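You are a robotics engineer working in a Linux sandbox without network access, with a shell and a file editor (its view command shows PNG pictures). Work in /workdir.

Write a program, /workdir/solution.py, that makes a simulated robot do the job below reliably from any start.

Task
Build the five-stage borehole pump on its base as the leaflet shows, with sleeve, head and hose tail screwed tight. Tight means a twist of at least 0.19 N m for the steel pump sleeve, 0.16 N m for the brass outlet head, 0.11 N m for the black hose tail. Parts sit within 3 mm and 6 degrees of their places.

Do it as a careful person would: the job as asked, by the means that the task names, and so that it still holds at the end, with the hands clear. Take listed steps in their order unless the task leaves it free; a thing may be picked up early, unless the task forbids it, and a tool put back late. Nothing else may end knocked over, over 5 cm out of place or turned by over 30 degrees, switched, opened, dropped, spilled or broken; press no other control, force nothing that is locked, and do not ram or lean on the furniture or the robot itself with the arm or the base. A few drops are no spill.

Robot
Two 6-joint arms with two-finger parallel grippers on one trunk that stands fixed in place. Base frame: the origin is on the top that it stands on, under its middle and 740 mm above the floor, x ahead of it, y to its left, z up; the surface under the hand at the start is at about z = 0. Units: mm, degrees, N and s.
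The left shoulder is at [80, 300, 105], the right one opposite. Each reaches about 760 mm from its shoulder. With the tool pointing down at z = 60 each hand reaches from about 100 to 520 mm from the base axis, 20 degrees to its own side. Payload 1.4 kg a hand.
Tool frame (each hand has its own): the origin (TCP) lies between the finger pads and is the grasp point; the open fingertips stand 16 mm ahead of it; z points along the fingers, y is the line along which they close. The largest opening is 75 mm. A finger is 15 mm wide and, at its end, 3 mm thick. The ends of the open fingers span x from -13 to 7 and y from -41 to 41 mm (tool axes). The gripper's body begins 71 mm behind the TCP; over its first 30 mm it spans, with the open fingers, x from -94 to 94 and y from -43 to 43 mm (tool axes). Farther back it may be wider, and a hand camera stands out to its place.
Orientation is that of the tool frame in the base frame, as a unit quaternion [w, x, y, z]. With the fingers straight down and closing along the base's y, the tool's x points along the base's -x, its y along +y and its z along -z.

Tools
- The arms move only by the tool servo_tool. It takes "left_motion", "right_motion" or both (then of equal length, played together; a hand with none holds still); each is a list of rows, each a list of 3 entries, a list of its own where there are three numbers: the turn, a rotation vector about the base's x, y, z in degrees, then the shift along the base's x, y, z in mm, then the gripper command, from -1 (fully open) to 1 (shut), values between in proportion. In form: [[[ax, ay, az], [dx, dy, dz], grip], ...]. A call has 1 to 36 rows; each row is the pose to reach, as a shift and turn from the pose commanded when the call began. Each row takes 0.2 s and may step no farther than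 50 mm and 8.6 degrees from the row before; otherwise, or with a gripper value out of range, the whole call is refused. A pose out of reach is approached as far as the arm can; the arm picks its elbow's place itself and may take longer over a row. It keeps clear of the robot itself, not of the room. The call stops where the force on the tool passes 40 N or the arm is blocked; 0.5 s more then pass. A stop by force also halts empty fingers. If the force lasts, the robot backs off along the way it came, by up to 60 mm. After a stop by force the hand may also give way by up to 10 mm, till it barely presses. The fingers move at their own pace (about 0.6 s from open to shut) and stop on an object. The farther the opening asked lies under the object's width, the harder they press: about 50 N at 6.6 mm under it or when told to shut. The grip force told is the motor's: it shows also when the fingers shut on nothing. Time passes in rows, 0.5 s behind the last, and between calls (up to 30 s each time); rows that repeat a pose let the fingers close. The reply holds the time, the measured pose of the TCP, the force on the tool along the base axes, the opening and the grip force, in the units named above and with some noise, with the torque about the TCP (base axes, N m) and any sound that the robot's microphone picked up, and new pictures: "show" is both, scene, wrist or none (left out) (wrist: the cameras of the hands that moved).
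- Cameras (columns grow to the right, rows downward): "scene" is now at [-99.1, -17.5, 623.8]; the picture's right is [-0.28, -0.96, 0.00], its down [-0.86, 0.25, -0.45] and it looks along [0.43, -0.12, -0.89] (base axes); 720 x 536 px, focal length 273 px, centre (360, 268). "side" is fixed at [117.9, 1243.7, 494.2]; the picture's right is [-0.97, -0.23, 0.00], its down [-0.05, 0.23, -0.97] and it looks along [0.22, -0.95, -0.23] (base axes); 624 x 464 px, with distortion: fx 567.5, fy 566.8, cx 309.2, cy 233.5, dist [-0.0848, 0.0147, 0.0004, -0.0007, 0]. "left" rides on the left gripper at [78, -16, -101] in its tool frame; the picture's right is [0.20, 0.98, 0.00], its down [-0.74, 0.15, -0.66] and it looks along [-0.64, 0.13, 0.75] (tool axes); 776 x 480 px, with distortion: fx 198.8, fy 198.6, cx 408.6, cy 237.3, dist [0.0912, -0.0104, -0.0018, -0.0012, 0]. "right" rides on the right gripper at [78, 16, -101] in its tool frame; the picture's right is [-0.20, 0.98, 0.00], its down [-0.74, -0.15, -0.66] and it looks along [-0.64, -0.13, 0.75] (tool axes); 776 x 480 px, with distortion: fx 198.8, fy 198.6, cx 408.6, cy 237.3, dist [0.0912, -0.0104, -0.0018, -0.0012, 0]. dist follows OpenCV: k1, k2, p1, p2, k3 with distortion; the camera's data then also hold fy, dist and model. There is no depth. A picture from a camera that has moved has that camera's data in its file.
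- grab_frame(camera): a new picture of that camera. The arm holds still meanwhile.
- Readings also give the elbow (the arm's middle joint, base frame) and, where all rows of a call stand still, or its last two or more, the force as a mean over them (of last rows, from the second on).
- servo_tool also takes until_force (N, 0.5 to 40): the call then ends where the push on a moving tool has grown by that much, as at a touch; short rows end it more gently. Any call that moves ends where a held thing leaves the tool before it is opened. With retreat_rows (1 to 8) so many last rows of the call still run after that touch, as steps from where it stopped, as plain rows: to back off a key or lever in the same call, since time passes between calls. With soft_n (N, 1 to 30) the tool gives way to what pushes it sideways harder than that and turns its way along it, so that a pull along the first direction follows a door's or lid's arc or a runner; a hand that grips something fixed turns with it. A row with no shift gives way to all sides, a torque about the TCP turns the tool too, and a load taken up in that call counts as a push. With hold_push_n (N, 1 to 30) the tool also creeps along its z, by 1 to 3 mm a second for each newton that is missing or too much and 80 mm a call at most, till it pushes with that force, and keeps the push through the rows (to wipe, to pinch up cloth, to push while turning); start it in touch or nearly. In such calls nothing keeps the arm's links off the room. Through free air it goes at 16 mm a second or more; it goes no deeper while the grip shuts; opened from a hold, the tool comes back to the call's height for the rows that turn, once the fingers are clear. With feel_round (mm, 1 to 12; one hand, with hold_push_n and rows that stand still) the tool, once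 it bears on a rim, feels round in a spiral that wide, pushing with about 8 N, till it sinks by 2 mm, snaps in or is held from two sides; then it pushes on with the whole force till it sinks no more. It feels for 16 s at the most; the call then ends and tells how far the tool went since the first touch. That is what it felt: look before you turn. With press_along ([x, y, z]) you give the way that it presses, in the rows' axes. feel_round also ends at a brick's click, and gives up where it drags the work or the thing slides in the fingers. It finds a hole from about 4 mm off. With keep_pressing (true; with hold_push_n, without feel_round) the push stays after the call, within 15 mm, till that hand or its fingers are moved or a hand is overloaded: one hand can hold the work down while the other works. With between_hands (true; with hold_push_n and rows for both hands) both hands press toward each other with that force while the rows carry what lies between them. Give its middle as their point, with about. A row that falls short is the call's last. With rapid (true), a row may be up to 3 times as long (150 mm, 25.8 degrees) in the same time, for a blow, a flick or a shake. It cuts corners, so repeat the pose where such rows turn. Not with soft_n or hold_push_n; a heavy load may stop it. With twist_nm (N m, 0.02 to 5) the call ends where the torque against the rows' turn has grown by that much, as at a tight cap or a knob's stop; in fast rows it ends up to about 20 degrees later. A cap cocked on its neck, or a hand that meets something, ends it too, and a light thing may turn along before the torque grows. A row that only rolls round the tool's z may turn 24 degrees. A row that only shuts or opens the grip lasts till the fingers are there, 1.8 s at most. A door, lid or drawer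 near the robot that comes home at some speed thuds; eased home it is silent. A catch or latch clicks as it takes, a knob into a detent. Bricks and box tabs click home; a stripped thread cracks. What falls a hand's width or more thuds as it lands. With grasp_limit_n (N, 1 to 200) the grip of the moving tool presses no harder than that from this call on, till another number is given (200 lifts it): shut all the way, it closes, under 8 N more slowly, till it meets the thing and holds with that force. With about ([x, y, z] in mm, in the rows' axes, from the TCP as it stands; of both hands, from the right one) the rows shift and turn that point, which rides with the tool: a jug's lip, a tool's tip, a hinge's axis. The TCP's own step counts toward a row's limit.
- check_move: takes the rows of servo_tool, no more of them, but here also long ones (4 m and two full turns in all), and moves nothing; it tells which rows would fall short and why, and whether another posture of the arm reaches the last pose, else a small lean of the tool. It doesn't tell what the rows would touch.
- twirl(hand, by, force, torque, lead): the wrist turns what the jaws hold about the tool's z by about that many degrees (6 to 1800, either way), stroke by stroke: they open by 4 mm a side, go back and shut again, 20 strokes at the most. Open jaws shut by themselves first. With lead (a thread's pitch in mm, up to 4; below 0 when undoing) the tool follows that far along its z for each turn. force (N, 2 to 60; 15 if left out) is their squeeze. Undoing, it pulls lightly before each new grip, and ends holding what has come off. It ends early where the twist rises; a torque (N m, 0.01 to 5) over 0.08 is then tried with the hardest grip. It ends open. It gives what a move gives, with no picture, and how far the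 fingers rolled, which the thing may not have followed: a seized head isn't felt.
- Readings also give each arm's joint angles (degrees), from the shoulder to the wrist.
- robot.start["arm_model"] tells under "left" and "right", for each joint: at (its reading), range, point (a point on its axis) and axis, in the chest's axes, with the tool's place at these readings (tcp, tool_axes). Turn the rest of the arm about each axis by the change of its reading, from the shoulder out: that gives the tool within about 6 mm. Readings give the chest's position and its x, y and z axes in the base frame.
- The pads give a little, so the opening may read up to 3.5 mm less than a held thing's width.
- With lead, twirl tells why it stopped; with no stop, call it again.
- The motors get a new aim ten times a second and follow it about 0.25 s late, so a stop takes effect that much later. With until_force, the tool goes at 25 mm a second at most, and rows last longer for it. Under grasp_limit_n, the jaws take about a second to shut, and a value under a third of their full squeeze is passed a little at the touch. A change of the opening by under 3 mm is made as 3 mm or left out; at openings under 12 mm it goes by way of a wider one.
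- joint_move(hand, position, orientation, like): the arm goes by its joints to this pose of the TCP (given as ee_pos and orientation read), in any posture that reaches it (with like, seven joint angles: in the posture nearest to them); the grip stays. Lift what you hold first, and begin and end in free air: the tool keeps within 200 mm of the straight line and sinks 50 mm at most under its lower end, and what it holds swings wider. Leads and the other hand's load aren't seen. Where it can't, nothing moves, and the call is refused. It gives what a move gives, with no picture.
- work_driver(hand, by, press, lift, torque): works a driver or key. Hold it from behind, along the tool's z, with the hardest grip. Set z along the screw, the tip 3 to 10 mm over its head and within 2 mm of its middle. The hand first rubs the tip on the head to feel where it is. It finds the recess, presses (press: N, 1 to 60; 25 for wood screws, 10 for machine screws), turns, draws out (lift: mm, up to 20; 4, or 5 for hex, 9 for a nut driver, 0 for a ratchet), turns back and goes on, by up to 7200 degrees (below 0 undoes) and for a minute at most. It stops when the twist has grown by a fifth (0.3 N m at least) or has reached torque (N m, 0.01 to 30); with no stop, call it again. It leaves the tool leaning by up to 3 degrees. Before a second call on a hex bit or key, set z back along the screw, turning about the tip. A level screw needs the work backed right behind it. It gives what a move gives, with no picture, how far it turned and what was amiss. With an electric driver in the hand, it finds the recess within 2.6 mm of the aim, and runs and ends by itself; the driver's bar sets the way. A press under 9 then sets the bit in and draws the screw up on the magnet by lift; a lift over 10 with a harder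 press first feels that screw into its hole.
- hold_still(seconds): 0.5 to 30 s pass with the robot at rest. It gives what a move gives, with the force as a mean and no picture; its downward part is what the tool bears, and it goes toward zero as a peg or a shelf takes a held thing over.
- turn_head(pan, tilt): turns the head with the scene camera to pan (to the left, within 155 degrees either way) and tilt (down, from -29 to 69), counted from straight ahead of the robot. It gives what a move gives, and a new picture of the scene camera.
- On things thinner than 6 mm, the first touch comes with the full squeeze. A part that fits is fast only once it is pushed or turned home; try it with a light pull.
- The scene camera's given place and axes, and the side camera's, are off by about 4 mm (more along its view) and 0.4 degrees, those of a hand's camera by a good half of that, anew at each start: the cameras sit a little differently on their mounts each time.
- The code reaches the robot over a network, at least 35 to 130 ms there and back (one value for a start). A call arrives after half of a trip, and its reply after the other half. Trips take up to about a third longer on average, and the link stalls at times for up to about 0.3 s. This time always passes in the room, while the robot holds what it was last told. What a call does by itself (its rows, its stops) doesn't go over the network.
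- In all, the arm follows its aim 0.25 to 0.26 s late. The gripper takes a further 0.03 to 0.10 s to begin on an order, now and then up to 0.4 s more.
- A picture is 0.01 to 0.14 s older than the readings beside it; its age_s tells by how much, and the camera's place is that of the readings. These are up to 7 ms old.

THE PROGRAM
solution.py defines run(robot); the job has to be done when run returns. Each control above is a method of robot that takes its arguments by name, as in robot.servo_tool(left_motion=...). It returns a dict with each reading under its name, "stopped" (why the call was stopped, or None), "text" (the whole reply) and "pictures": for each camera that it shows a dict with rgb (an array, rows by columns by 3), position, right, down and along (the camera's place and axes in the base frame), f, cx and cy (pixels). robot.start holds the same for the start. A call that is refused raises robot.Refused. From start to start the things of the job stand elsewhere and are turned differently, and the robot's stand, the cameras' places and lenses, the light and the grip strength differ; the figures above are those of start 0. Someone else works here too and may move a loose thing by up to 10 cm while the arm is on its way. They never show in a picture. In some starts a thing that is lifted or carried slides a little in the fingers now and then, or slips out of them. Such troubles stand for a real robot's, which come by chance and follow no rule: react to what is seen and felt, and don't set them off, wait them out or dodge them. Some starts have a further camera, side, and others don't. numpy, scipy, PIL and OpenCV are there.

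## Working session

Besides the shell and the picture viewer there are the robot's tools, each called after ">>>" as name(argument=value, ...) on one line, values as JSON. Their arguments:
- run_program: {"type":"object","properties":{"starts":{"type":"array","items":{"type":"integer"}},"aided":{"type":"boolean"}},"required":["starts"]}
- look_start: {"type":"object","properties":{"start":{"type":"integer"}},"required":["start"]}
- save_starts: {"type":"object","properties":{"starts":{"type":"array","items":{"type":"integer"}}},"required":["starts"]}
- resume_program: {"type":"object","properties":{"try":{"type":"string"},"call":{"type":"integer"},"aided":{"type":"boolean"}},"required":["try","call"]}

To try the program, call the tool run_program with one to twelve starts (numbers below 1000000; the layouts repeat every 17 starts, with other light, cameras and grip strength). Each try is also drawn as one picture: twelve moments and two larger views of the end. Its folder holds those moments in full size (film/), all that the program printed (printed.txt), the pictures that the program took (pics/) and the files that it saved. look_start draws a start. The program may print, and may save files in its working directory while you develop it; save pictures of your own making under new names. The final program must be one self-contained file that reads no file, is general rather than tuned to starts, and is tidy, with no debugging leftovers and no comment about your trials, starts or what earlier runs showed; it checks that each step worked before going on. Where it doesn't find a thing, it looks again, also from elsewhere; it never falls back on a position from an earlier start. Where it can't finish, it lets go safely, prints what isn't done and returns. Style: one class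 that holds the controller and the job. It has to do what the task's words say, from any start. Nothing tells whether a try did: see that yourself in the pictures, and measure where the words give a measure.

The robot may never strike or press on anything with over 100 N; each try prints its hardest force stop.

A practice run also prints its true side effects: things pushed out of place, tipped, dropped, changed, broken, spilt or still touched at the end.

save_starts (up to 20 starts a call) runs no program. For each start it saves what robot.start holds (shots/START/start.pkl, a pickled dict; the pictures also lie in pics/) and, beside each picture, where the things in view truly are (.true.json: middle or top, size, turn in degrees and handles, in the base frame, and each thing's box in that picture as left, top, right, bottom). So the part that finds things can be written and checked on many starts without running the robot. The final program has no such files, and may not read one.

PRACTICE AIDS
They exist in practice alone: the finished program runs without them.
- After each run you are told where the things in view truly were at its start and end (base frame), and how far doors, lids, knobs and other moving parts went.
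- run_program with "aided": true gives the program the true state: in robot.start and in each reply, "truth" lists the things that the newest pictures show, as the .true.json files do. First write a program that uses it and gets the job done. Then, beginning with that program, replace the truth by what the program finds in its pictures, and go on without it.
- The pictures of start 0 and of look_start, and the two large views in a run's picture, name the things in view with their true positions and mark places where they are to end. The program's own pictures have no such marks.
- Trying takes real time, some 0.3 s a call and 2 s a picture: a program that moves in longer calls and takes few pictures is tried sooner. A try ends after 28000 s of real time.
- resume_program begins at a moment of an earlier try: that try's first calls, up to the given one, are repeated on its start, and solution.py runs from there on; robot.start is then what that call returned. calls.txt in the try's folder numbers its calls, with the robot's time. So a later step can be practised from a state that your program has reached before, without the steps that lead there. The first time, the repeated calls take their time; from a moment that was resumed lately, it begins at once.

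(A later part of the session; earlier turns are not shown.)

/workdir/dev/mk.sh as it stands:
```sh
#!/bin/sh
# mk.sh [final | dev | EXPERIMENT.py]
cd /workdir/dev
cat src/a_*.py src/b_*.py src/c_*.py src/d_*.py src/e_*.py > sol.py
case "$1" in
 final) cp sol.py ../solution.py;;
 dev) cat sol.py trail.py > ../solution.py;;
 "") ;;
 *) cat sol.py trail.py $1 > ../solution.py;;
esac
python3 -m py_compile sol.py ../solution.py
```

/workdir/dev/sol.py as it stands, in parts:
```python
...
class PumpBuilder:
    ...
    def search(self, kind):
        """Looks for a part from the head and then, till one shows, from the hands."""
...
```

View /workdir/runs/041_start401/film.png

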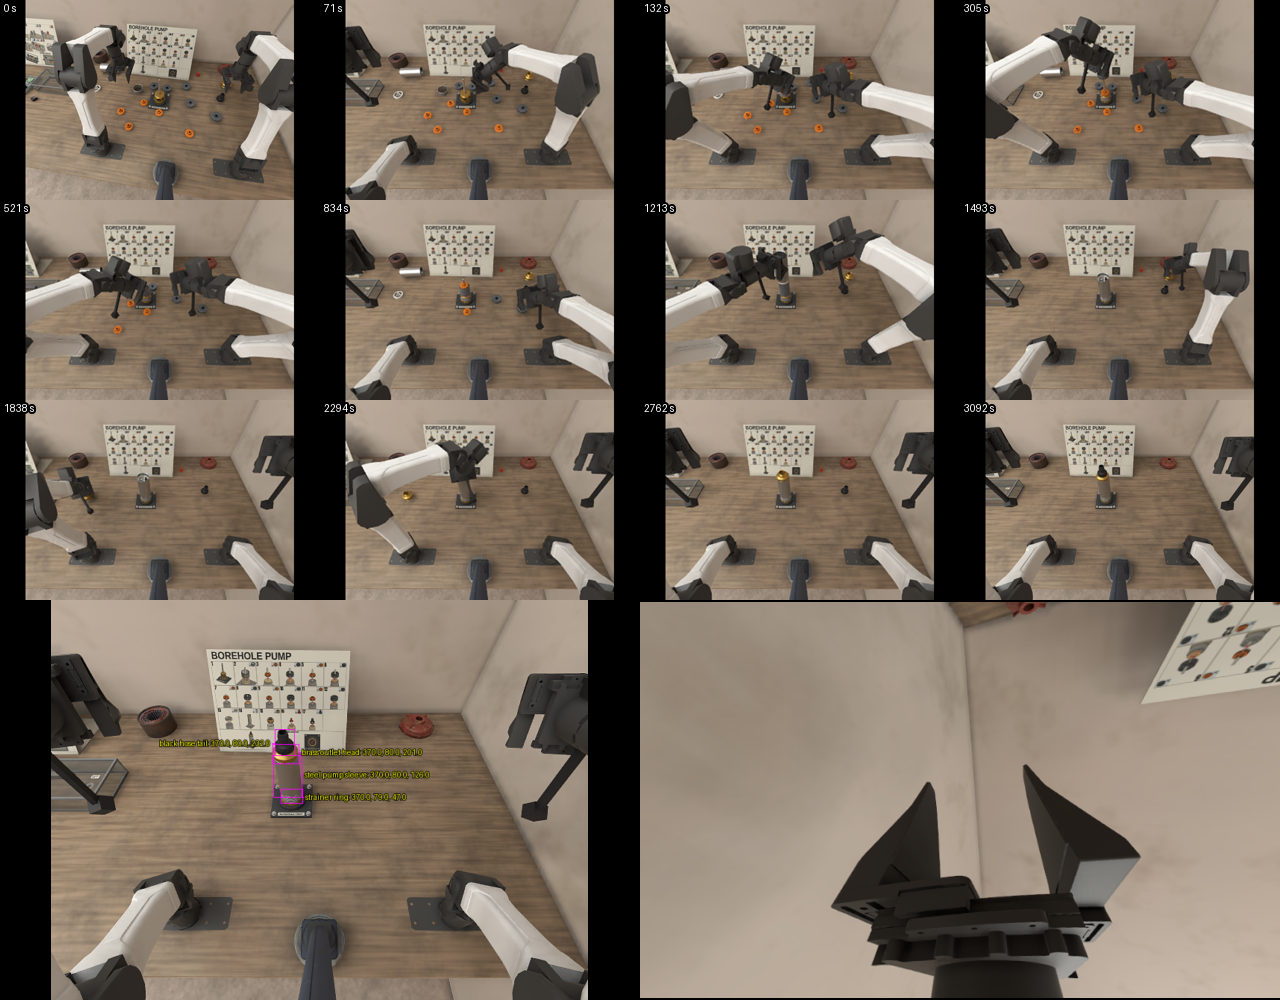

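```bash
cd /workdir/dev; cat src/c_arm.py; cat > lint.py <<'EOF'
import ast,re,collections
src=open('/workdir/dev/sol.py').read();T=ast.parse(src)
print('lines',src.count('\n'),'long',[i+1 for i,l in enumerate(src.splitlines()) if len(l)>120])
loads=collections.Counter(n.id for n in ast.walk(T) if isinstance(n,ast.Name) and isinstance(n.ctx,ast.Load))
attrs=collections.Counter(n.attr for n in ast.walk(T) if isinstance(n,ast.Attribute) and isinstance(n.ctx,ast.Load))
for n in T.body:
    names=[n.name] if isinstance(n,(ast.FunctionDef,ast.ClassDef)) else [t.id for t in getattr(n,'targets',[]) if isinstance(t,ast.Name)]+[(a.asname or a.name) for a in getattr(n,'names',[])]
    for x in names:
        if not loads[x]: print('unused',x)
    if isinstance(n,ast.ClassDef):
        for m in n.body:
            if isinstance(m,ast.FunctionDef) and not attrs[m.name]: print('unused method',m.name)
for n in ast.walk(T):
    if isinstance(n,ast.Attribute) and isinstance(n.ctx,ast.Store) and not attrs[n.attr]: print('unread attr',n.attr,n.lineno)
    if isinstance(n,ast.keyword) and n.arg and isinstance(getattr(n,'value',None),ast.AST): pass
    if isinstance(n,ast.FunctionDef):
        L={x.id for x in ast.walk(n) if isinstance(x,ast.Name) and isinstance(x.ctx,ast.Load)}
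        S={x.id for x in ast.walk(n) if isinstance(x,ast.Name) and isinstance(x.ctx,ast.Store)}|{a.arg for a in n.args.args}
        for x in S-L-{'_','self'}: print('unused local',n.name,x)
    if isinstance(n,ast.Call) and getattr(n.func,'id','')=='SimpleNamespace':
        for k in n.keywords:
            if k.arg and not attrs[k.arg]: print('unread field',k.arg,n.lineno)
print([ (i+1,l.strip()[:90]) for i,l in enumerate(src.splitlines()) if re.search(r'\b(trial run|start \d|run \d|debug|TODO|print\(|open\(|truth)',l)])
EOF
sh mk.sh dev; python3 lint.py
```

```text
# ---------------------------------------------------------------- the arms

FRICTION_LAG = np.array([0.36, 0.06, 0.97, 1.08, 0.75, 0.64])  # degrees that each unloaded joint trails its command
STIFFNESS = np.radians([80, 80, 80, 10, 10, 10]) * 1000  # N mm a degree
PARKED = np.array([-15.0, -45, 100, 55, 90, 0])
PAD = np.array([1.0, 0, 8])  # where the pads take hold, in the tool frame
FULL_OPENING = 75.0

# A finger's outline as the hand's camera sees it: x, thickness, z.
FINGER_EDGE = np.array([(-30.7, 0.6, -16), (-15.2, -0.2, 2.1), (-3.9, -0.2, 14.2), (5.9, 0, 14.7),
                        (6.9, 2.3, 14.3), (7.05, 7.1, -12.8), (7.2, 12.05, -25.3)])
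FINGER_KNEE = np.vstack([box([7.2], [0, 7.2], [-13]), box([-31], [0, 7.2], [-16])])
FINGER_BLOCKS = (np.vstack([box([7, -4], [0, 2.5], [14.7]), box([-15], [0], [2]), FINGER_KNEE]),
                 np.vstack([FINGER_KNEE, box([7.5, -45], [0, 24], [-50]), box([7.5, -94], [0, 24], [-62])]))
BODY_BLOCKS = (box([-94, -48, -2], [-68, -23, 23, 68], [-62, -100]), box([-74, -14], [-30, 30], [-100, -150, -200]))
BALL = unit(box([-1, 0, 1], [-1, 0, 1], [-1, 0, 1]))


def make_arm(name, start):
    model = start["arm_model"][name]
    chest = pose(start["chest position"], Rotation.from_matrix(np.transpose(start["chest axes"])).as_matrix())
    real = norm(model["axis"], axis=1) > 0.5
    tool = pose(model["tcp"], Rotation.from_matrix(np.transpose(model["tool_axes"])).as_matrix())
    arm = SimpleNamespace(name=name, real=real, zero=np.array(model["at"])[real], tool=chest @ tool,
                          limits=np.array(model["range"])[real], points=apply(chest, np.array(model["point"])[real]),
                          axes=unit(np.array(model["axis"])[real]) @ chest[:3, :3].T,
                          offsets=np.zeros(6), shift=np.zeros(3), sights=[],
                          local=np.zeros(3), grip=-1.0, held=None)
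    read_arm(arm, start)
    arm.aim = arm.joints.copy()
    arm.mount = inv(chain(arm, arm.joints)[0]) @ make_view(start["pictures"][name]).frame
    return arm


def read_arm(arm, reply):
    """Takes the joint angles from the tool's pose, which is told more finely than they are."""
    angles = np.array(reply[arm.name + "_joint angles"])[arm.real]
    axes = Rotation.from_quat(np.roll(reply[arm.name + "_orientation"], -1)).as_matrix()
    exact = solve(arm, pose(reply[arm.name + "_ee_pos"], axes), angles)
    arm.joints = angles if exact is None or abs(exact - angles).max() > 1 else exact
    arm.opening = reply[arm.name + "_opening"]
    arm.force, arm.moment = np.array(reply[arm.name + "_force"]), np.array(reply[arm.name + "_moment"])


def chain(arm, joints):
    """The tool's frame, and each joint's place and axis, by the arm's own model."""
    frame, places, axes = np.eye(4), [], []
    for point, axis, turn in zip(arm.points, arm.axes, joints - arm.zero):
        places.append(frame[:3, :3] @ point + frame[:3, 3])
        axes.append(frame[:3, :3] @ axis)
        turned = rot(axis * turn)
        frame = frame @ pose(point - turned @ point, turned)
    return frame @ arm.tool, np.array(places), np.array(axes)


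def solve(arm, target, joints):
    for _ in range(20):
        tool, places, axes = chain(arm, joints)
        error = np.r_[target[:3, 3] - tool[:3, 3], 200 * cv2.Rodrigues(target[:3, :3] @ tool[:3, :3].T)[0][:, 0]]
        if norm(error) < 0.03:
            return joints
        slopes = np.c_[np.cross(axes, tool[:3, 3] - places), 200 * axes].T
        step = np.degrees(np.linalg.solve(slopes.T @ slopes + 25 * np.eye(6), slopes.T @ error))
        joints = joints + step * min(1, 30 / abs(step).max())
    return None


def tool_at(arm, joints=None):
    """Where the tool truly is at these readings."""
    return pose(arm.shift + arm.local) @ chain(arm, (arm.joints if joints is None else joints) + arm.offsets)[0]


def joints_for(arm, target, near=None, margin=4.0):
    """The readings at which the tool is truly at the target, or None if it is out of reach."""
    if near is None:
        wrist = apply(target, (-44, 0, -166)) - arm.points[0]
        if not 60 < norm(wrist[:2]) < 600:
            return None
        near = np.array([bearing(wrist) * np.sign(arm.axes[0][2]), 10, 100, 30, 90, 0])
    joints = solve(arm, pose(-arm.shift - arm.local) @ target, near + arm.offsets)
    if joints is None:
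        return None
    joints = joints - arm.offsets
    inside = (joints > arm.limits[:, 0] + margin).all() and (joints < arm.limits[:, 1] - margin).all()
    return joints if inside and joints[2] > 20 + margin else None


def command_for(arm, joints, sense):
    """The command that leaves the joints here, after moving in that sense."""
    tool, places, axes = chain(arm, joints)
    lag = FRICTION_LAG + [0, 0.003 * norm((places[4] - places[1])[:2]), 0, 0, 0, 0]
    weight = WEIGHTS.get(arm.held.kind, 0) if arm.held else 0
    return joints + lag * sense + np.cross(axes, tool[:3, 3] - places)[:, 2] * weight / STIFFNESS


def calibrate(arm):
    """Fits the joints' offsets to where the hand's camera was found to be."""
    def misfit(guess):
        arm.offsets, arm.shift = guess[:6], np.r_[guess[6:], 0]
        errors = [root @ offset(seen, tool_at(arm, joints) @ arm.mount @ anchor)
                  for joints, anchor, seen, root in arm.sights]
        return np.r_[np.concatenate(errors), guess / [1.5, 1.5, 1.5, 4, 4, 4, 10, 10]]

    misfit(least_squares(misfit, np.r_[arm.offsets, arm.shift[:2]], loss="soft_l1", f_scale=2).x)


def hand_blocks(arm, opening):
    """Convex blocks that make up the hand, in the tool frame; the camera and its stalk come last."""
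    fingers = [block * [1, side, 1] + [0, side * opening / 2, 0] for block in FINGER_BLOCKS for side in (-1, 1)]
    camera = apply(arm.mount, box([-14, 14], [-14, 14], [-32, 4]))
    stalk = np.vstack([apply(arm.mount, box([-6, 6], [-6, 6], [-20])), box([-20], [-8, 8], [-135, -115])])
    return fingers + list(BODY_BLOCKS) + [camera, stalk]


def link_blocks(arm):
    """Blocks round the arm's foot and links, in the base frame."""
    places = chain(arm, arm.joints + arm.offsets)[1] + arm.shift
    foot = places[0] * [1, 1, 0]
    links = [np.vstack([first + 48 * BALL, last + 48 * BALL]) for first, last in zip(places, places[1:])]
    return links + [foot + box([-42, 42], [-105, 105], [0, 20])]


def arm_points(arm, joints, opening):
    """Points on the hand, on what it holds and on the links."""
    tool, places, axes = chain(arm, joints + arm.offsets)
    motor = places[4] + 25 * axes[4] * np.sign(axes[4] @ (places[4] - places[5]))
    spine = [*np.linspace(places[2], places[3], 4), motor]
    points = [apply(tool, hand_points(arm, opening))] + [place + 43 * BALL for place in spine]
    if arm.held:
        points.append(rims(arm.held.kind, tool @ arm.held.frame)[:, ::3].reshape(-1, 3))
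    return np.vstack(points) + arm.shift


def filled(block):
    """The block's corners and points between them."""
    return np.vstack([block[:, None] * share + block * (1 - share) for share in (0, 0.25, 0.5)]).reshape(-1, 3)


@lru_cache(None)
def sparse(corners):
    points = filled(np.reshape(corners, (-1, 3)))
    return np.vstack([np.reshape(corners, (-1, 3)), points[np.unique(points // 22, axis=0, return_index=True)[1]]])


def hand_points(arm, opening):
    return np.vstack([sparse(tuple(block.ravel())) for block in hand_blocks(arm, round(opening))])


def clearance(points, posts):
    """The least gap between the points and upright posts, given as x, y, radius, top."""
    beside = norm(points[:, None, :2] - posts[:, :2], axis=2) - posts[:, 2]
    above = points[:, 2:] - posts[:, 3]
    return np.where((beside > 0) & (above > 0), np.hypot(beside, above), np.maximum(beside, above)).min()


lines 1930 long []
unused method __init__
unused run
[(1926, 'print(f"Not done: {\', \'.join(undone)} ({reason})." if undone else "The pump is built.")')]
```

>>> run_program(starts=[391,392,393,394,395,396,397,415,418,420,423,424])

```text
start 391: the program ran to its end; ended at 1904 s after 843 calls; force stops 0; side effects: none; picture: runs/042_start391/film.png
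truly, at the start (base frame, mm): strainer ring middle [620.0, 354.0, 15.0], turned -159.0 degrees; orange stage impeller middle [477.0, -60.0, 9.0], turned 16.0 degrees; grey diffuser middle [241.0, -212.0, 10.0], turned -24.0 degrees; orange stage impeller middle [331.0, 183.0, 9.0], turned 170.0 degrees; grey diffuser middle [384.0, -138.0, 10.0], turned -103.0 degrees; orange stage impeller middle [370.0, 257.0, 9.0], turned 167.0 degrees; grey diffuser middle [352.0, -476.0, 10.0], turned 175.0 degrees; orange stage impeller middle [376.0, 111.0, 9.0], turned -81.0 degrees; grey diffuser middle [408.0, -392.0, 10.0], turned -75.0 degrees; orange stage impeller middle [299.0, 82.0, 9.0], turned -155.0 degrees; grey diffuser middle [466.0, -256.0, 10.0], turned 17.0 degrees; white bearing spider middle [515.0, 268.0, 6.0], turned -93.0 degrees; red check valve middle [322.0, -351.0, 13.0], turned -140.0 degrees; steel pump sleeve middle [240.0, -19.0, 30.0], turned -163.0 degrees; brass outlet head middle [466.0, 57.0, 19.0], turned -85.0 degrees; black hose tail middle [215.0, -310.0, 23.0], turned -154.0 degrees
truly, at the end (base frame, mm): strainer ring middle [370.0, -20.0, 47.0], turned 142.0 degrees; orange stage impeller middle [370.0, -20.0, 81.0], turned 30.0 degrees; grey diffuser middle [370.0, -19.0, 157.0], turned -41.0 degrees; orange stage impeller middle [370.0, -20.0, 100.0], turned 146.0 degrees; grey diffuser middle [370.0, -19.0, 138.0], turned -109.0 degrees; orange stage impeller middle [370.0, -20.0, 138.0], turned 150.0 degrees; grey diffuser middle [370.0, -21.0, 81.0], turned -113.0 degrees; orange stage impeller middle [370.0, -20.0, 157.0], turned -90.0 degrees; grey diffuser middle [371.0, -20.0, 100.0], turned -12.0 degrees; grey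 diffuser middle [371.0, -19.0, 119.0], turned 59.0 degrees; white bearing spider middle [370.0, -20.0, 173.0], turned -140.0 degrees; red check valve middle [370.0, -21.0, 221.0], turned -57.0 degrees; steel pump sleeve middle [370.0, -20.0, 126.0], turned 133.0 degrees; brass outlet head middle [370.0, -20.0, 201.0], turned -100.0 degrees; black hose tail middle [370.0, -20.0, 232.0], turned -180.0 degrees

start 392: the program ran to its end; ended at 2041 s after 881 calls; force stops 0; side effects: none; picture: runs/042_start392/film.png
truly, at the start (base frame, mm): strainer ring middle [464.0, 290.0, 15.0], turned -83.0 degrees; orange stage impeller middle [485.0, 35.0, 9.0], turned -45.0 degrees; grey diffuser middle [232.0, -266.0, 10.0], turned -111.0 degrees; orange stage impeller middle [370.0, 104.0, 9.0], turned 154.0 degrees; grey diffuser middle [175.0, -23.0, 10.0], turned -11.0 degrees; orange stage impeller middle [302.0, -108.0, 9.0], turned 78.0 degrees; grey diffuser middle [498.0, -317.0, 10.0], turned -125.0 degrees; orange stage impeller middle [485.0, 123.0, 9.0], turned -124.0 degrees; grey diffuser middle [272.0, 20.0, 10.0], turned 105.0 degrees; orange stage impeller middle [484.0, 394.0, 9.0], turned 130.0 degrees; grey diffuser middle [479.0, -51.0, 10.0], turned -15.0 degrees; white bearing spider middle [354.0, 201.0, 6.0], turned -171.0 degrees; red check valve middle [185.0, -118.0, 13.0], turned -46.0 degrees; steel pump sleeve middle [359.0, 363.0, 30.0], turned 35.0 degrees; brass outlet head middle [436.0, -198.0, 19.0], turned 67.0 degrees; black hose tail middle [422.0, -280.0, 23.0], turned 93.0 degrees
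truly, at the end (base frame, mm): strainer ring middle [370.0, -20.0, 47.0], turned -157.0 degrees; orange stage impeller middle [370.0, -20.0, 100.0], turned -29.0 degrees; grey diffuser middle [370.0, -19.0, 157.0], turned -57.0 degrees; orange stage impeller middle [370.0, -20.0, 138.0], turned 150.0 degrees; grey diffuser middle [370.0, -19.0, 100.0], turned 11.0 degrees; orange stage impeller middle [370.0, -20.0, 119.0], turned 90.0 degrees; grey diffuser middle [370.0, -19.0, 119.0], turned -72.0 degrees; orange stage impeller middle [370.0, -20.0, 81.0], turned -150.0 degrees; grey diffuser middle [369.0, -20.0, 138.0], turned 89.0 degrees; orange stage impeller middle [370.0, -20.0, 157.0], turned 29.0 degrees; white bearing spider middle [370.0, -20.0, 173.0], turned 163.0 degrees; red check valve middle [369.0, -20.0, 221.0], turned -22.0 degrees; steel pump sleeve middle [370.0, -20.0, 126.0], turned 134.0 degrees; brass outlet head middle [370.0, -20.0, 201.0], turned 126.0 degrees; black hose tail middle [370.0, -20.0, 232.0], turned 137.0 degrees

start 393: the program ran to its end; ended at 2067 s after 902 calls; force stops 0; side effects: none; picture: runs/042_start393/film.png
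truly, at the start (base frame, mm): strainer ring middle [576.0, 360.0, 15.0], turned 161.0 degrees; orange stage impeller middle [291.0, 51.0, 9.0], turned 86.0 degrees; grey diffuser middle [133.0, -34.0, 10.0], turned 129.0 degrees; orange stage impeller middle [239.0, 161.0, 9.0], turned -136.0 degrees; grey diffuser middle [220.0, 22.0, 10.0], turned 4.0 degrees; orange stage impeller middle [447.0, 434.0, 9.0], turned -129.0 degrees; grey diffuser middle [269.0, -322.0, 10.0], turned -27.0 degrees; orange stage impeller middle [165.0, 228.0, 9.0], turned -177.0 degrees; grey diffuser middle [401.0, -176.0, 10.0], turned -44.0 degrees; orange stage impeller middle [355.0, 341.0, 9.0], turned 2.0 degrees; grey diffuser middle [467.0, -441.0, 10.0], turned -140.0 degrees; white bearing spider middle [438.0, 235.0, 6.0], turned -152.0 degrees; red check valve middle [345.0, -99.0, 13.0], turned 158.0 degrees; steel pump sleeve middle [456.0, 92.0, 30.0], turned 29.0 degrees; brass outlet head middle [498.0, -126.0, 19.0], turned -112.0 degrees; black hose tail middle [492.0, -233.0, 23.0], turned -129.0 degrees
truly, at the end (base frame, mm): strainer ring middle [370.0, -19.0, 47.0], turned 106.0 degrees; orange stage impeller middle [370.0, -20.0, 100.0], turned 90.0 degrees; grey diffuser middle [371.0, -20.0, 157.0], turned 52.0 degrees; orange stage impeller middle [370.0, -20.0, 138.0], turned -152.0 degrees; grey diffuser middle [371.0, -20.0, 100.0], turned -13.0 degrees; orange stage impeller middle [370.0, -20.0, 119.0], turned 150.0 degrees; grey diffuser middle [371.0, -20.0, 138.0], turned 45.0 degrees; orange stage impeller middle [370.0, -20.0, 157.0], turned 90.0 degrees; grey diffuser middle [371.0, -20.0, 81.0], turned -21.0 degrees; orange stage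 impeller middle [370.0, -20.0, 81.0], turned -30.0 degrees; grey diffuser middle [371.0, -20.0, 119.0], turned -78.0 degrees; white bearing spider middle [370.0, -20.0, 173.0], turned 171.0 degrees; red check valve middle [370.0, -21.0, 221.0], turned 112.0 degrees; steel pump sleeve middle [370.0, -20.0, 126.0], turned 144.0 degrees; brass outlet head middle [370.0, -20.0, 201.0], turned -87.0 degrees; black hose tail middle [370.0, -20.0, 232.0], turned -97.0 degrees

start 394: the program ran to its end; ended at 1930 s after 877 calls; force stops 0; side effects: none; picture: runs/042_start394/film.png
truly, at the start (base frame, mm): strainer ring middle [345.0, 435.0, 15.0], turned -51.0 degrees; orange stage impeller middle [180.0, 3.0, 9.0], turned 101.0 degrees; grey diffuser middle [480.0, -197.0, 10.0], turned 80.0 degrees; orange stage impeller middle [274.0, 155.0, 9.0], turned -3.0 degrees; grey diffuser middle [384.0, -242.0, 10.0], turned -163.0 degrees; orange stage impeller middle [515.0, 158.0, 9.0], turned 142.0 degrees; grey diffuser middle [223.0, -110.0, 10.0], turned -56.0 degrees; orange stage impeller middle [523.0, 239.0, 9.0], turned -172.0 degrees; grey diffuser middle [482.0, -464.0, 10.0], turned 4.0 degrees; orange stage impeller middle [490.0, 65.0, 9.0], turned 157.0 degrees; grey diffuser middle [510.0, -314.0, 10.0], turned -106.0 degrees; white bearing spider middle [620.0, 324.0, 6.0], turned 96.0 degrees; red check valve middle [347.0, -316.0, 13.0], turned -41.0 degrees; steel pump sleeve middle [323.0, 277.0, 30.0], turned -140.0 degrees; brass outlet head middle [479.0, -89.0, 19.0], turned 168.0 degrees; black hose tail middle [259.0, -405.0, 23.0], turned -79.0 degrees
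truly, at the end (base frame, mm): strainer ring middle [371.0, -20.0, 47.0], turned -133.0 degrees; orange stage impeller middle [370.0, -20.0, 100.0], turned 86.0 degrees; grey diffuser middle [370.0, -20.0, 81.0], turned -131.0 degrees; orange stage impeller middle [370.0, -20.0, 119.0], turned 150.0 degrees; grey diffuser middle [370.0, -19.0, 100.0], turned -84.0 degrees; orange stage impeller middle [370.0, -20.0, 138.0], turned 151.0 degrees; grey diffuser middle [370.0, -19.0, 119.0], turned 60.0 degrees; orange stage impeller middle [370.0, -20.0, 81.0], turned 152.0 degrees; white bearing spider middle [370.0, -20.0, 173.0], turned 52.0 degrees; red check valve middle [370.0, -21.0, 221.0], turned 1.0 degrees; steel pump sleeve middle [370.0, -20.0, 126.0], turned 132.0 degrees; brass outlet head middle [370.0, -20.0, 201.0], turned -179.0 degrees; black hose tail middle [370.0, -20.0, 232.0], turned 13.0 degrees

start 395: the program ran to its end; ended at 1925 s after 862 calls; force stops 0; side effects: none; picture: runs/042_start395/film.png
truly, at the start (base frame, mm): strainer ring middle [409.0, 316.0, 15.0], turned -162.0 degrees; orange stage impeller middle [578.0, 189.0, 9.0], turned -116.0 degrees; grey diffuser middle [217.0, -202.0, 10.0], turned 84.0 degrees; orange stage impeller middle [180.0, 165.0, 9.0], turned 54.0 degrees; grey diffuser middle [273.0, -349.0, 10.0], turned 25.0 degrees; orange stage impeller middle [296.0, 116.0, 9.0], turned 118.0 degrees; grey diffuser middle [414.0, -220.0, 10.0], turned 155.0 degrees; orange stage impeller middle [374.0, 198.0, 9.0], turned -33.0 degrees; grey diffuser middle [473.0, -93.0, 10.0], turned 120.0 degrees; orange stage impeller middle [407.0, 126.0, 9.0], turned 164.0 degrees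; grey diffuser middle [408.0, -475.0, 10.0], turned 143.0 degrees; white bearing spider middle [285.0, -21.0, 6.0], turned -96.0 degrees; red check valve middle [162.0, -434.0, 13.0], turned 41.0 degrees; steel pump sleeve middle [398.0, 28.0, 64.0], turned -76.0 degrees; brass outlet head middle [444.0, -318.0, 19.0], turned 27.0 degrees; black hose tail middle [497.0, -464.0, 23.0], turned -48.0 degrees
truly, at the end (base frame, mm): strainer ring middle [370.0, -120.0, 47.0], turned 136.0 degrees; orange stage impeller middle [370.0, -120.0, 138.0], turned -150.0 degrees; grey diffuser middle [370.0, -119.0, 157.0], turned 99.0 degrees; orange stage impeller middle [370.0, -120.0, 100.0], turned 28.0 degrees; grey diffuser middle [370.0, -119.0, 138.0], turned 96.0 degrees; orange stage impeller middle [370.0, -120.0, 81.0], turned 89.0 degrees; grey diffuser middle [370.0, -120.0, 81.0], turned 106.0 degrees; orange stage impeller middle [370.0, -120.0, 119.0], turned -34.0 degrees; grey diffuser middle [371.0, -120.0, 100.0], turned 161.0 degrees; orange stage impeller middle [370.0, -120.0, 157.0], turned 150.0 degrees; grey diffuser middle [370.0, -119.0, 119.0], turned -165.0 degrees; white bearing spider middle [370.0, -120.0, 173.0], turned -91.0 degrees; red check valve middle [370.0, -121.0, 221.0], turned -160.0 degrees; steel pump sleeve middle [370.0, -120.0, 126.0], turned -91.0 degrees; brass outlet head middle [370.0, -120.0, 201.0], turned 57.0 degrees; black hose tail middle [370.0, -120.0, 232.0], turned 2.0 degrees

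start 396: the program ran to its end; ended at 2011 s after 901 calls; force stops 0; side effects: none; picture: runs/042_start396/film.png
truly, at the start (base frame, mm): strainer ring middle [392.0, 376.0, 15.0], turned 9.0 degrees; orange stage impeller middle [211.0, 98.0, 9.0], turned -139.0 degrees; grey diffuser middle [253.0, -229.0, 10.0], turned -60.0 degrees; orange stage impeller middle [65.0, 126.0, 9.0], turned -40.0 degrees; grey diffuser middle [393.0, -108.0, 10.0], turned -83.0 degrees; orange stage impeller middle [249.0, -130.0, 9.0], turned -7.0 degrees; grey diffuser middle [279.0, -1.0, 10.0], turned -52.0 degrees; orange stage impeller middle [277.0, 180.0, 9.0], turned -39.0 degrees; grey diffuser middle [358.0, -235.0, 10.0], turned -156.0 degrees; orange stage impeller middle [360.0, 187.0, 9.0], turned -165.0 degrees; grey diffuser middle [464.0, -439.0, 10.0], turned 8.0 degrees; white bearing spider middle [379.0, 73.0, 6.0], turned 6.0 degrees; red check valve middle [483.0, -145.0, 13.0], turned -86.0 degrees; steel pump sleeve middle [463.0, 19.0, 30.0], turned 90.0 degrees; brass outlet head middle [453.0, 161.0, 19.0], turned 164.0 degrees; black hose tail middle [168.0, -153.0, 23.0], turned -12.0 degrees
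truly, at the end (base frame, mm): strainer ring middle [370.0, -20.0, 47.0], turned -50.0 degrees; grey diffuser middle [370.0, -21.0, 138.0], turned -68.0 degrees; orange stage impeller middle [370.0, -20.0, 157.0], turned -150.0 degrees; grey diffuser middle [370.0, -20.0, 81.0], turned -128.0 degrees; orange stage impeller middle [370.0, -20.0, 81.0], turned 29.0 degrees; grey diffuser middle [370.0, -21.0, 157.0], turned -89.0 degrees; orange stage impeller middle [370.0, -20.0, 138.0], turned -30.0 degrees; grey diffuser middle [370.0, -21.0, 119.0], turned -145.0 degrees; orange stage impeller middle [370.0, -20.0, 100.0], turned 150.0 degrees; grey diffuser middle [371.0, -20.0, 100.0], turned 70.0 degrees; white bearing spider middle [370.0, -20.0, 173.0], turned 37.0 degrees; steel pump sleeve middle [370.0, -20.0, 126.0], turned 100.0 degrees; brass outlet head middle [370.0, -20.0, 201.0], turned 139.0 degrees; black hose tail middle [370.0, -20.0, 232.0], turned 22.0 degrees; clear starter cover middle [410.0, 630.0, 40.0], turned -90.0 degrees

start 397: the program ran to its end; ended at 2765 s after 1186 calls; force stops 0; side effects: none; picture: runs/042_start397/film.png
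truly, at the start (base frame, mm): strainer ring middle [505.0, 234.0, 15.0], turned 92.0 degrees; orange stage impeller middle [425.0, 181.0, 9.0], turned 169.0 degrees; grey diffuser middle [142.0, -190.0, 10.0], turned 176.0 degrees; orange stage impeller middle [392.0, 275.0, 9.0], turned 174.0 degrees; grey diffuser middle [372.0, -285.0, 10.0], turned -152.0 degrees; orange stage impeller middle [519.0, -144.0, 9.0], turned 62.0 degrees; grey diffuser middle [247.0, -90.0, 10.0], turned -58.0 degrees; orange stage impeller middle [500.0, 8.0, 9.0], turned -127.0 degrees; grey diffuser middle [332.0, -486.0, 10.0], turned 158.0 degrees; orange stage impeller middle [322.0, 332.0, 9.0], turned 52.0 degrees; grey diffuser middle [207.0, -272.0, 10.0], turned 5.0 degrees; white bearing spider middle [128.0, -40.0, 6.0], turned 113.0 degrees; red check valve middle [325.0, -375.0, 13.0], turned -155.0 degrees; steel pump sleeve middle [163.0, 170.0, 30.0], turned -122.0 degrees; brass outlet head middle [345.0, -176.0, 19.0], turned -147.0 degrees; black hose tail middle [457.0, -229.0, 23.0], turned 8.0 degrees
truly, at the end (base frame, mm): strainer ring middle [370.0, -70.0, 47.0], turned 55.0 degrees; orange stage impeller middle [370.0, -70.0, 138.0], turned 148.0 degrees; grey diffuser middle [370.0, -70.0, 157.0], turned -128.0 degrees; orange stage impeller middle [370.0, -70.0, 157.0], turned 88.0 degrees; grey diffuser middle [370.0, -70.0, 100.0], turned -147.0 degrees; orange stage impeller middle [370.0, -70.0, 81.0], turned 90.0 degrees; grey diffuser middle [370.0, -70.0, 119.0], turned -63.0 degrees; grey diffuser middle [370.0, -70.0, 81.0], turned -135.0 degrees; orange stage impeller middle [370.0, -70.0, 100.0], turned 27.0 degrees; grey diffuser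 middle [370.0, -70.0, 138.0], turned 34.0 degrees; white bearing spider middle [370.0, -70.0, 173.0], turned 0.0 degrees; red check valve middle [370.0, -71.0, 221.0], turned -100.0 degrees; steel pump sleeve middle [370.0, -70.0, 126.0], turned -107.0 degrees; brass outlet head middle [370.0, -70.0, 201.0], turned -163.0 degrees; black hose tail middle [370.0, -70.0, 232.0], turned 34.0 degrees; clear starter cover middle [410.0, 580.0, 40.0], turned -90.0 degrees

start 415: the program ran to its end; ended at 2076 s after 897 calls; force stops 0; side effects: none; picture: runs/042_start415/film.png
truly, at the start (base frame, mm): strainer ring middle [365.0, 261.0, 15.0], turned -34.0 degrees; orange stage impeller middle [332.0, 140.0, 9.0], turned 7.0 degrees; grey diffuser middle [194.0, -76.0, 10.0], turned 73.0 degrees; orange stage impeller middle [164.0, 181.0, 9.0], turned 42.0 degrees; grey diffuser middle [205.0, 63.0, 10.0], turned 47.0 degrees; orange stage impeller middle [365.0, 60.0, 9.0], turned -170.0 degrees; grey diffuser middle [333.0, -249.0, 10.0], turned 26.0 degrees; orange stage impeller middle [459.0, 177.0, 9.0], turned -86.0 degrees; grey diffuser middle [207.0, -229.0, 10.0], turned -165.0 degrees; orange stage impeller middle [370.0, 361.0, 9.0], turned -35.0 degrees; grey diffuser middle [426.0, -157.0, 10.0], turned -147.0 degrees; white bearing spider middle [196.0, 269.0, 6.0], turned 21.0 degrees; red check valve middle [422.0, -310.0, 13.0], turned -142.0 degrees; steel pump sleeve middle [465.0, 19.0, 30.0], turned -69.0 degrees; brass outlet head middle [673.0, -295.0, 19.0], turned -102.0 degrees; black hose tail middle [387.0, -464.0, 23.0], turned 124.0 degrees
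truly, at the end (base frame, mm): strainer ring middle [370.0, -20.0, 47.0], turned -68.0 degrees; orange stage impeller middle [370.0, -20.0, 100.0], turned 30.0 degrees; grey diffuser middle [370.0, -21.0, 119.0], turned 97.0 degrees; grey diffuser middle [371.0, -20.0, 100.0], turned 19.0 degrees; orange stage impeller middle [370.0, -20.0, 157.0], turned -152.0 degrees; grey diffuser middle [370.0, -21.0, 138.0], turned 37.0 degrees; orange stage impeller middle [370.0, -20.0, 119.0], turned -90.0 degrees; grey diffuser middle [370.0, -20.0, 157.0], turned -132.0 degrees; orange stage impeller middle [370.0, -20.0, 81.0], turned -90.0 degrees; white bearing spider middle [370.0, -20.0, 173.0], turned -47.0 degrees; red check valve middle [371.0, -21.0, 221.0], turned -97.0 degrees; steel pump sleeve middle [370.0, -20.0, 126.0], turned -147.0 degrees; brass outlet head middle [370.0, -20.0, 201.0], turned -59.0 degrees; black hose tail middle [370.0, -20.0, 232.0], turned -163.0 degrees; clear starter cover middle [410.0, 630.0, 40.0], turned -90.0 degrees

start 418: the program ran to its end; ended at 2762 s after 1192 calls; force stops 0; side effects: none; picture: runs/042_start418/film.png
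truly, at the start (base frame, mm): strainer ring middle [432.0, 223.0, 15.0], turned 180.0 degrees; orange stage impeller middle [194.0, -96.0, 9.0], turned -2.0 degrees; grey diffuser middle [375.0, -97.0, 10.0], turned 55.0 degrees; orange stage impeller middle [345.0, 168.0, 9.0], turned 151.0 degrees; grey diffuser middle [502.0, -70.0, 10.0], turned -82.0 degrees; orange stage impeller middle [291.0, 71.0, 9.0], turned -180.0 degrees; grey diffuser middle [468.0, 46.0, 10.0], turned 12.0 degrees; orange stage impeller middle [186.0, 212.0, 9.0], turned -156.0 degrees; grey diffuser middle [475.0, 130.0, 10.0], turned -27.0 degrees; orange stage impeller middle [269.0, 282.0, 9.0], turned -29.0 degrees; grey diffuser middle [308.0, -234.0, 10.0], turned 123.0 degrees; white bearing spider middle [408.0, 489.0, 6.0], turned -94.0 degrees; red check valve middle [626.0, -147.0, 13.0], turned -6.0 degrees; steel pump sleeve middle [582.0, 451.0, 30.0], turned -86.0 degrees; brass outlet head middle [556.0, -321.0, 19.0], turned -81.0 degrees; black hose tail middle [438.0, -273.0, 23.0], turned 122.0 degrees
truly, at the end (base frame, mm): strainer ring middle [370.0, 80.0, 47.0], turned 159.0 degrees; grey diffuser middle [370.0, 79.0, 157.0], turned 50.0 degrees; orange stage impeller middle [370.0, 80.0, 138.0], turned -152.0 degrees; grey diffuser middle [370.0, 81.0, 81.0], turned -84.0 degrees; orange stage impeller middle [370.0, 80.0, 157.0], turned 149.0 degrees; grey diffuser middle [371.0, 80.0, 119.0], turned -32.0 degrees; orange stage impeller middle [370.0, 80.0, 119.0], turned -153.0 degrees; grey diffuser middle [371.0, 80.0, 100.0], turned -4.0 degrees; orange stage impeller middle [370.0, 80.0, 81.0], turned -90.0 degrees; grey diffuser middle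 [370.0, 80.0, 138.0], turned 155.0 degrees; white bearing spider middle [370.0, 80.0, 173.0], turned -175.0 degrees; steel pump sleeve middle [370.0, 80.0, 126.0], turned -124.0 degrees; brass outlet head middle [370.0, 80.0, 201.0], turned -38.0 degrees; black hose tail middle [370.0, 80.0, 232.0], turned 163.0 degrees

start 420: the program ran to its end; ended at 2743 s after 1187 calls; force stops 0; side effects: none; picture: runs/042_start420/film.png
truly, at the start (base frame, mm): strainer ring middle [474.0, 415.0, 15.0], turned -58.0 degrees; orange stage impeller middle [317.0, 91.0, 9.0], turned -126.0 degrees; grey diffuser middle [239.0, 23.0, 10.0], turned 88.0 degrees; orange stage impeller middle [75.0, 148.0, 9.0], turned 161.0 degrees; grey diffuser middle [430.0, -120.0, 10.0], turned -35.0 degrees; orange stage impeller middle [223.0, 126.0, 9.0], turned -43.0 degrees; grey diffuser middle [334.0, -373.0, 10.0], turned 20.0 degrees; orange stage impeller middle [587.0, 333.0, 9.0], turned -87.0 degrees; grey diffuser middle [226.0, -170.0, 10.0], turned -175.0 degrees; orange stage impeller middle [310.0, 267.0, 9.0], turned -20.0 degrees; grey diffuser middle [251.0, -359.0, 10.0], turned 104.0 degrees; white bearing spider middle [400.0, 294.0, 6.0], turned 17.0 degrees; red check valve middle [559.0, -280.0, 13.0], turned -30.0 degrees; steel pump sleeve middle [198.0, 365.0, 30.0], turned 145.0 degrees; brass outlet head middle [284.0, -69.0, 19.0], turned 103.0 degrees; black hose tail middle [283.0, -258.0, 23.0], turned 69.0 degrees
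truly, at the end (base frame, mm): strainer ring middle [370.0, -20.0, 47.0], turned -119.0 degrees; orange stage impeller middle [370.0, -20.0, 81.0], turned -150.0 degrees; grey diffuser middle [369.0, -20.0, 119.0], turned 98.0 degrees; orange stage impeller middle [370.0, -20.0, 157.0], turned 90.0 degrees; grey diffuser middle [370.0, -20.0, 81.0], turned -60.0 degrees; grey diffuser middle [370.0, -20.0, 100.0], turned 71.0 degrees; orange stage impeller middle [370.0, -20.0, 119.0], turned -153.0 degrees; grey diffuser middle [369.0, -20.0, 138.0], turned -154.0 degrees; orange stage impeller middle [370.0, -20.0, 138.0], turned -93.0 degrees; grey diffuser middle [369.0, -19.0, 157.0], turned -153.0 degrees; white bearing spider middle [370.0, -20.0, 173.0], turned -68.0 degrees; red check valve middle [371.0, -20.0, 221.0], turned 12.0 degrees; steel pump sleeve middle [370.0, -20.0, 126.0], turned -95.0 degrees; brass outlet head middle [370.0, -20.0, 201.0], turned 94.0 degrees; black hose tail middle [370.0, -20.0, 232.0], turned 131.0 degrees

start 423: the program ran to its end; ended at 2797 s after 1159 calls; force stops 0; side effects: none; picture: runs/042_start423/film.png
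truly, at the start (base frame, mm): strainer ring middle [427.0, 145.0, 15.0], turned -122.0 degrees; orange stage impeller middle [267.0, -319.0, 9.0], turned -136.0 degrees; grey diffuser middle [244.0, -159.0, 10.0], turned 33.0 degrees; orange stage impeller middle [132.0, 35.0, 9.0], turned 91.0 degrees; grey diffuser middle [142.0, -442.0, 10.0], turned 149.0 degrees; orange stage impeller middle [617.0, 96.0, 9.0], turned -175.0 degrees; grey diffuser middle [485.0, -396.0, 10.0], turned -70.0 degrees; orange stage impeller middle [458.0, -282.0, 9.0], turned -3.0 degrees; grey diffuser middle [536.0, -574.0, 10.0], turned 166.0 degrees; orange stage impeller middle [282.0, 196.0, 9.0], turned 58.0 degrees; grey diffuser middle [422.0, -583.0, 10.0], turned -37.0 degrees; white bearing spider middle [319.0, 19.0, 6.0], turned -170.0 degrees; red check valve middle [412.0, -380.0, 13.0], turned 158.0 degrees; steel pump sleeve middle [456.0, -98.0, 30.0], turned -133.0 degrees; brass outlet head middle [342.0, -488.0, 19.0], turned -75.0 degrees; black hose tail middle [341.0, -304.0, 23.0], turned -75.0 degrees
truly, at the end (base frame, mm): strainer ring middle [370.0, -221.0, 47.0], turned -154.0 degrees; orange stage impeller middle [370.0, -220.0, 100.0], turned -90.0 degrees; grey diffuser middle [370.0, -220.0, 119.0], turned -18.0 degrees; orange stage impeller middle [370.0, -220.0, 119.0], turned 30.0 degrees; grey diffuser middle [370.0, -221.0, 157.0], turned -112.0 degrees; orange stage impeller middle [370.0, -220.0, 157.0], turned 90.0 degrees; grey diffuser middle [370.0, -220.0, 81.0], turned -52.0 degrees; orange stage impeller middle [370.0, -220.0, 81.0], turned 30.0 degrees; grey diffuser middle [370.0, -220.0, 100.0], turned -145.0 degrees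; orange stage impeller middle [370.0, -220.0, 138.0], turned 30.0 degrees; grey diffuser middle [370.0, -220.0, 138.0], turned -8.0 degrees; white bearing spider middle [370.0, -220.0, 173.0], turned 128.0 degrees; steel pump sleeve middle [370.0, -220.0, 126.0], turned 142.0 degrees; brass outlet head middle [370.0, -220.0, 201.0], turned -35.0 degrees; black hose tail middle [370.0, -220.0, 232.0], turned -132.0 degrees; clear starter cover middle [410.0, 430.0, 40.0], turned -90.0 degrees

start 424: the program ran to its end; ended at 3284 s after 1392 calls; force stops 1, the hardest at 42 N; side effects: none; picture: runs/042_start424/film.png
truly, at the start (base frame, mm): strainer ring middle [482.0, 264.0, 15.0], turned 19.0 degrees; orange stage impeller middle [320.0, 3.0, 9.0], turned 88.0 degrees; grey diffuser middle [172.0, -177.0, 10.0], turned -89.0 degrees; orange stage impeller middle [275.0, -96.0, 9.0], turned -171.0 degrees; grey diffuser middle [375.0, -338.0, 10.0], turned 176.0 degrees; orange stage impeller middle [297.0, -213.0, 9.0], turned 79.0 degrees; grey diffuser middle [180.0, -23.0, 10.0], turned 135.0 degrees; orange stage impeller middle [493.0, -39.0, 9.0], turned -72.0 degrees; grey diffuser middle [399.0, -28.0, 10.0], turned -41.0 degrees; orange stage impeller middle [336.0, 116.0, 9.0], turned -126.0 degrees; grey diffuser middle [213.0, -371.0, 10.0], turned -88.0 degrees; white bearing spider middle [108.0, 85.0, 6.0], turned -9.0 degrees; red check valve middle [445.0, -123.0, 13.0], turned -34.0 degrees; steel pump sleeve middle [481.0, 130.0, 30.0], turned 121.0 degrees; brass outlet head middle [308.0, -542.0, 19.0], turned -176.0 degrees; black hose tail middle [491.0, -273.0, 23.0], turned -111.0 degrees
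truly, at the end (base frame, mm): strainer ring middle [370.0, -120.0, 47.0], turned 25.0 degrees; orange stage impeller middle [370.0, -120.0, 119.0], turned 88.0 degrees; grey diffuser middle [370.0, -121.0, 138.0], turned -65.0 degrees; orange stage impeller middle [370.0, -120.0, 157.0], turned -151.0 degrees; grey diffuser middle [370.0, -121.0, 119.0], turned -145.0 degrees; orange stage impeller middle [370.0, -120.0, 100.0], turned 90.0 degrees; grey diffuser middle [369.0, -120.0, 100.0], turned 94.0 degrees; orange stage impeller middle [370.0, -120.0, 81.0], turned -30.0 degrees; grey diffuser middle [369.0, -120.0, 81.0], turned -5.0 degrees; grey diffuser middle [370.0, -121.0, 157.0], turned 9.0 degrees; white bearing spider middle [370.0, -120.0, 173.0], turned 9.0 degrees; red check valve middle [370.0, -120.0, 221.0], turned 18.0 degrees; steel pump sleeve middle [370.0, -120.0, 126.0], turned 12.0 degrees; brass outlet head middle [370.0, -120.0, 201.0], turned -101.0 degrees; black hose tail middle [370.0, -120.0, 232.0], turned -83.0 degrees; clear starter cover middle [410.0, 530.0, 40.0], turned -90.0 degrees
```

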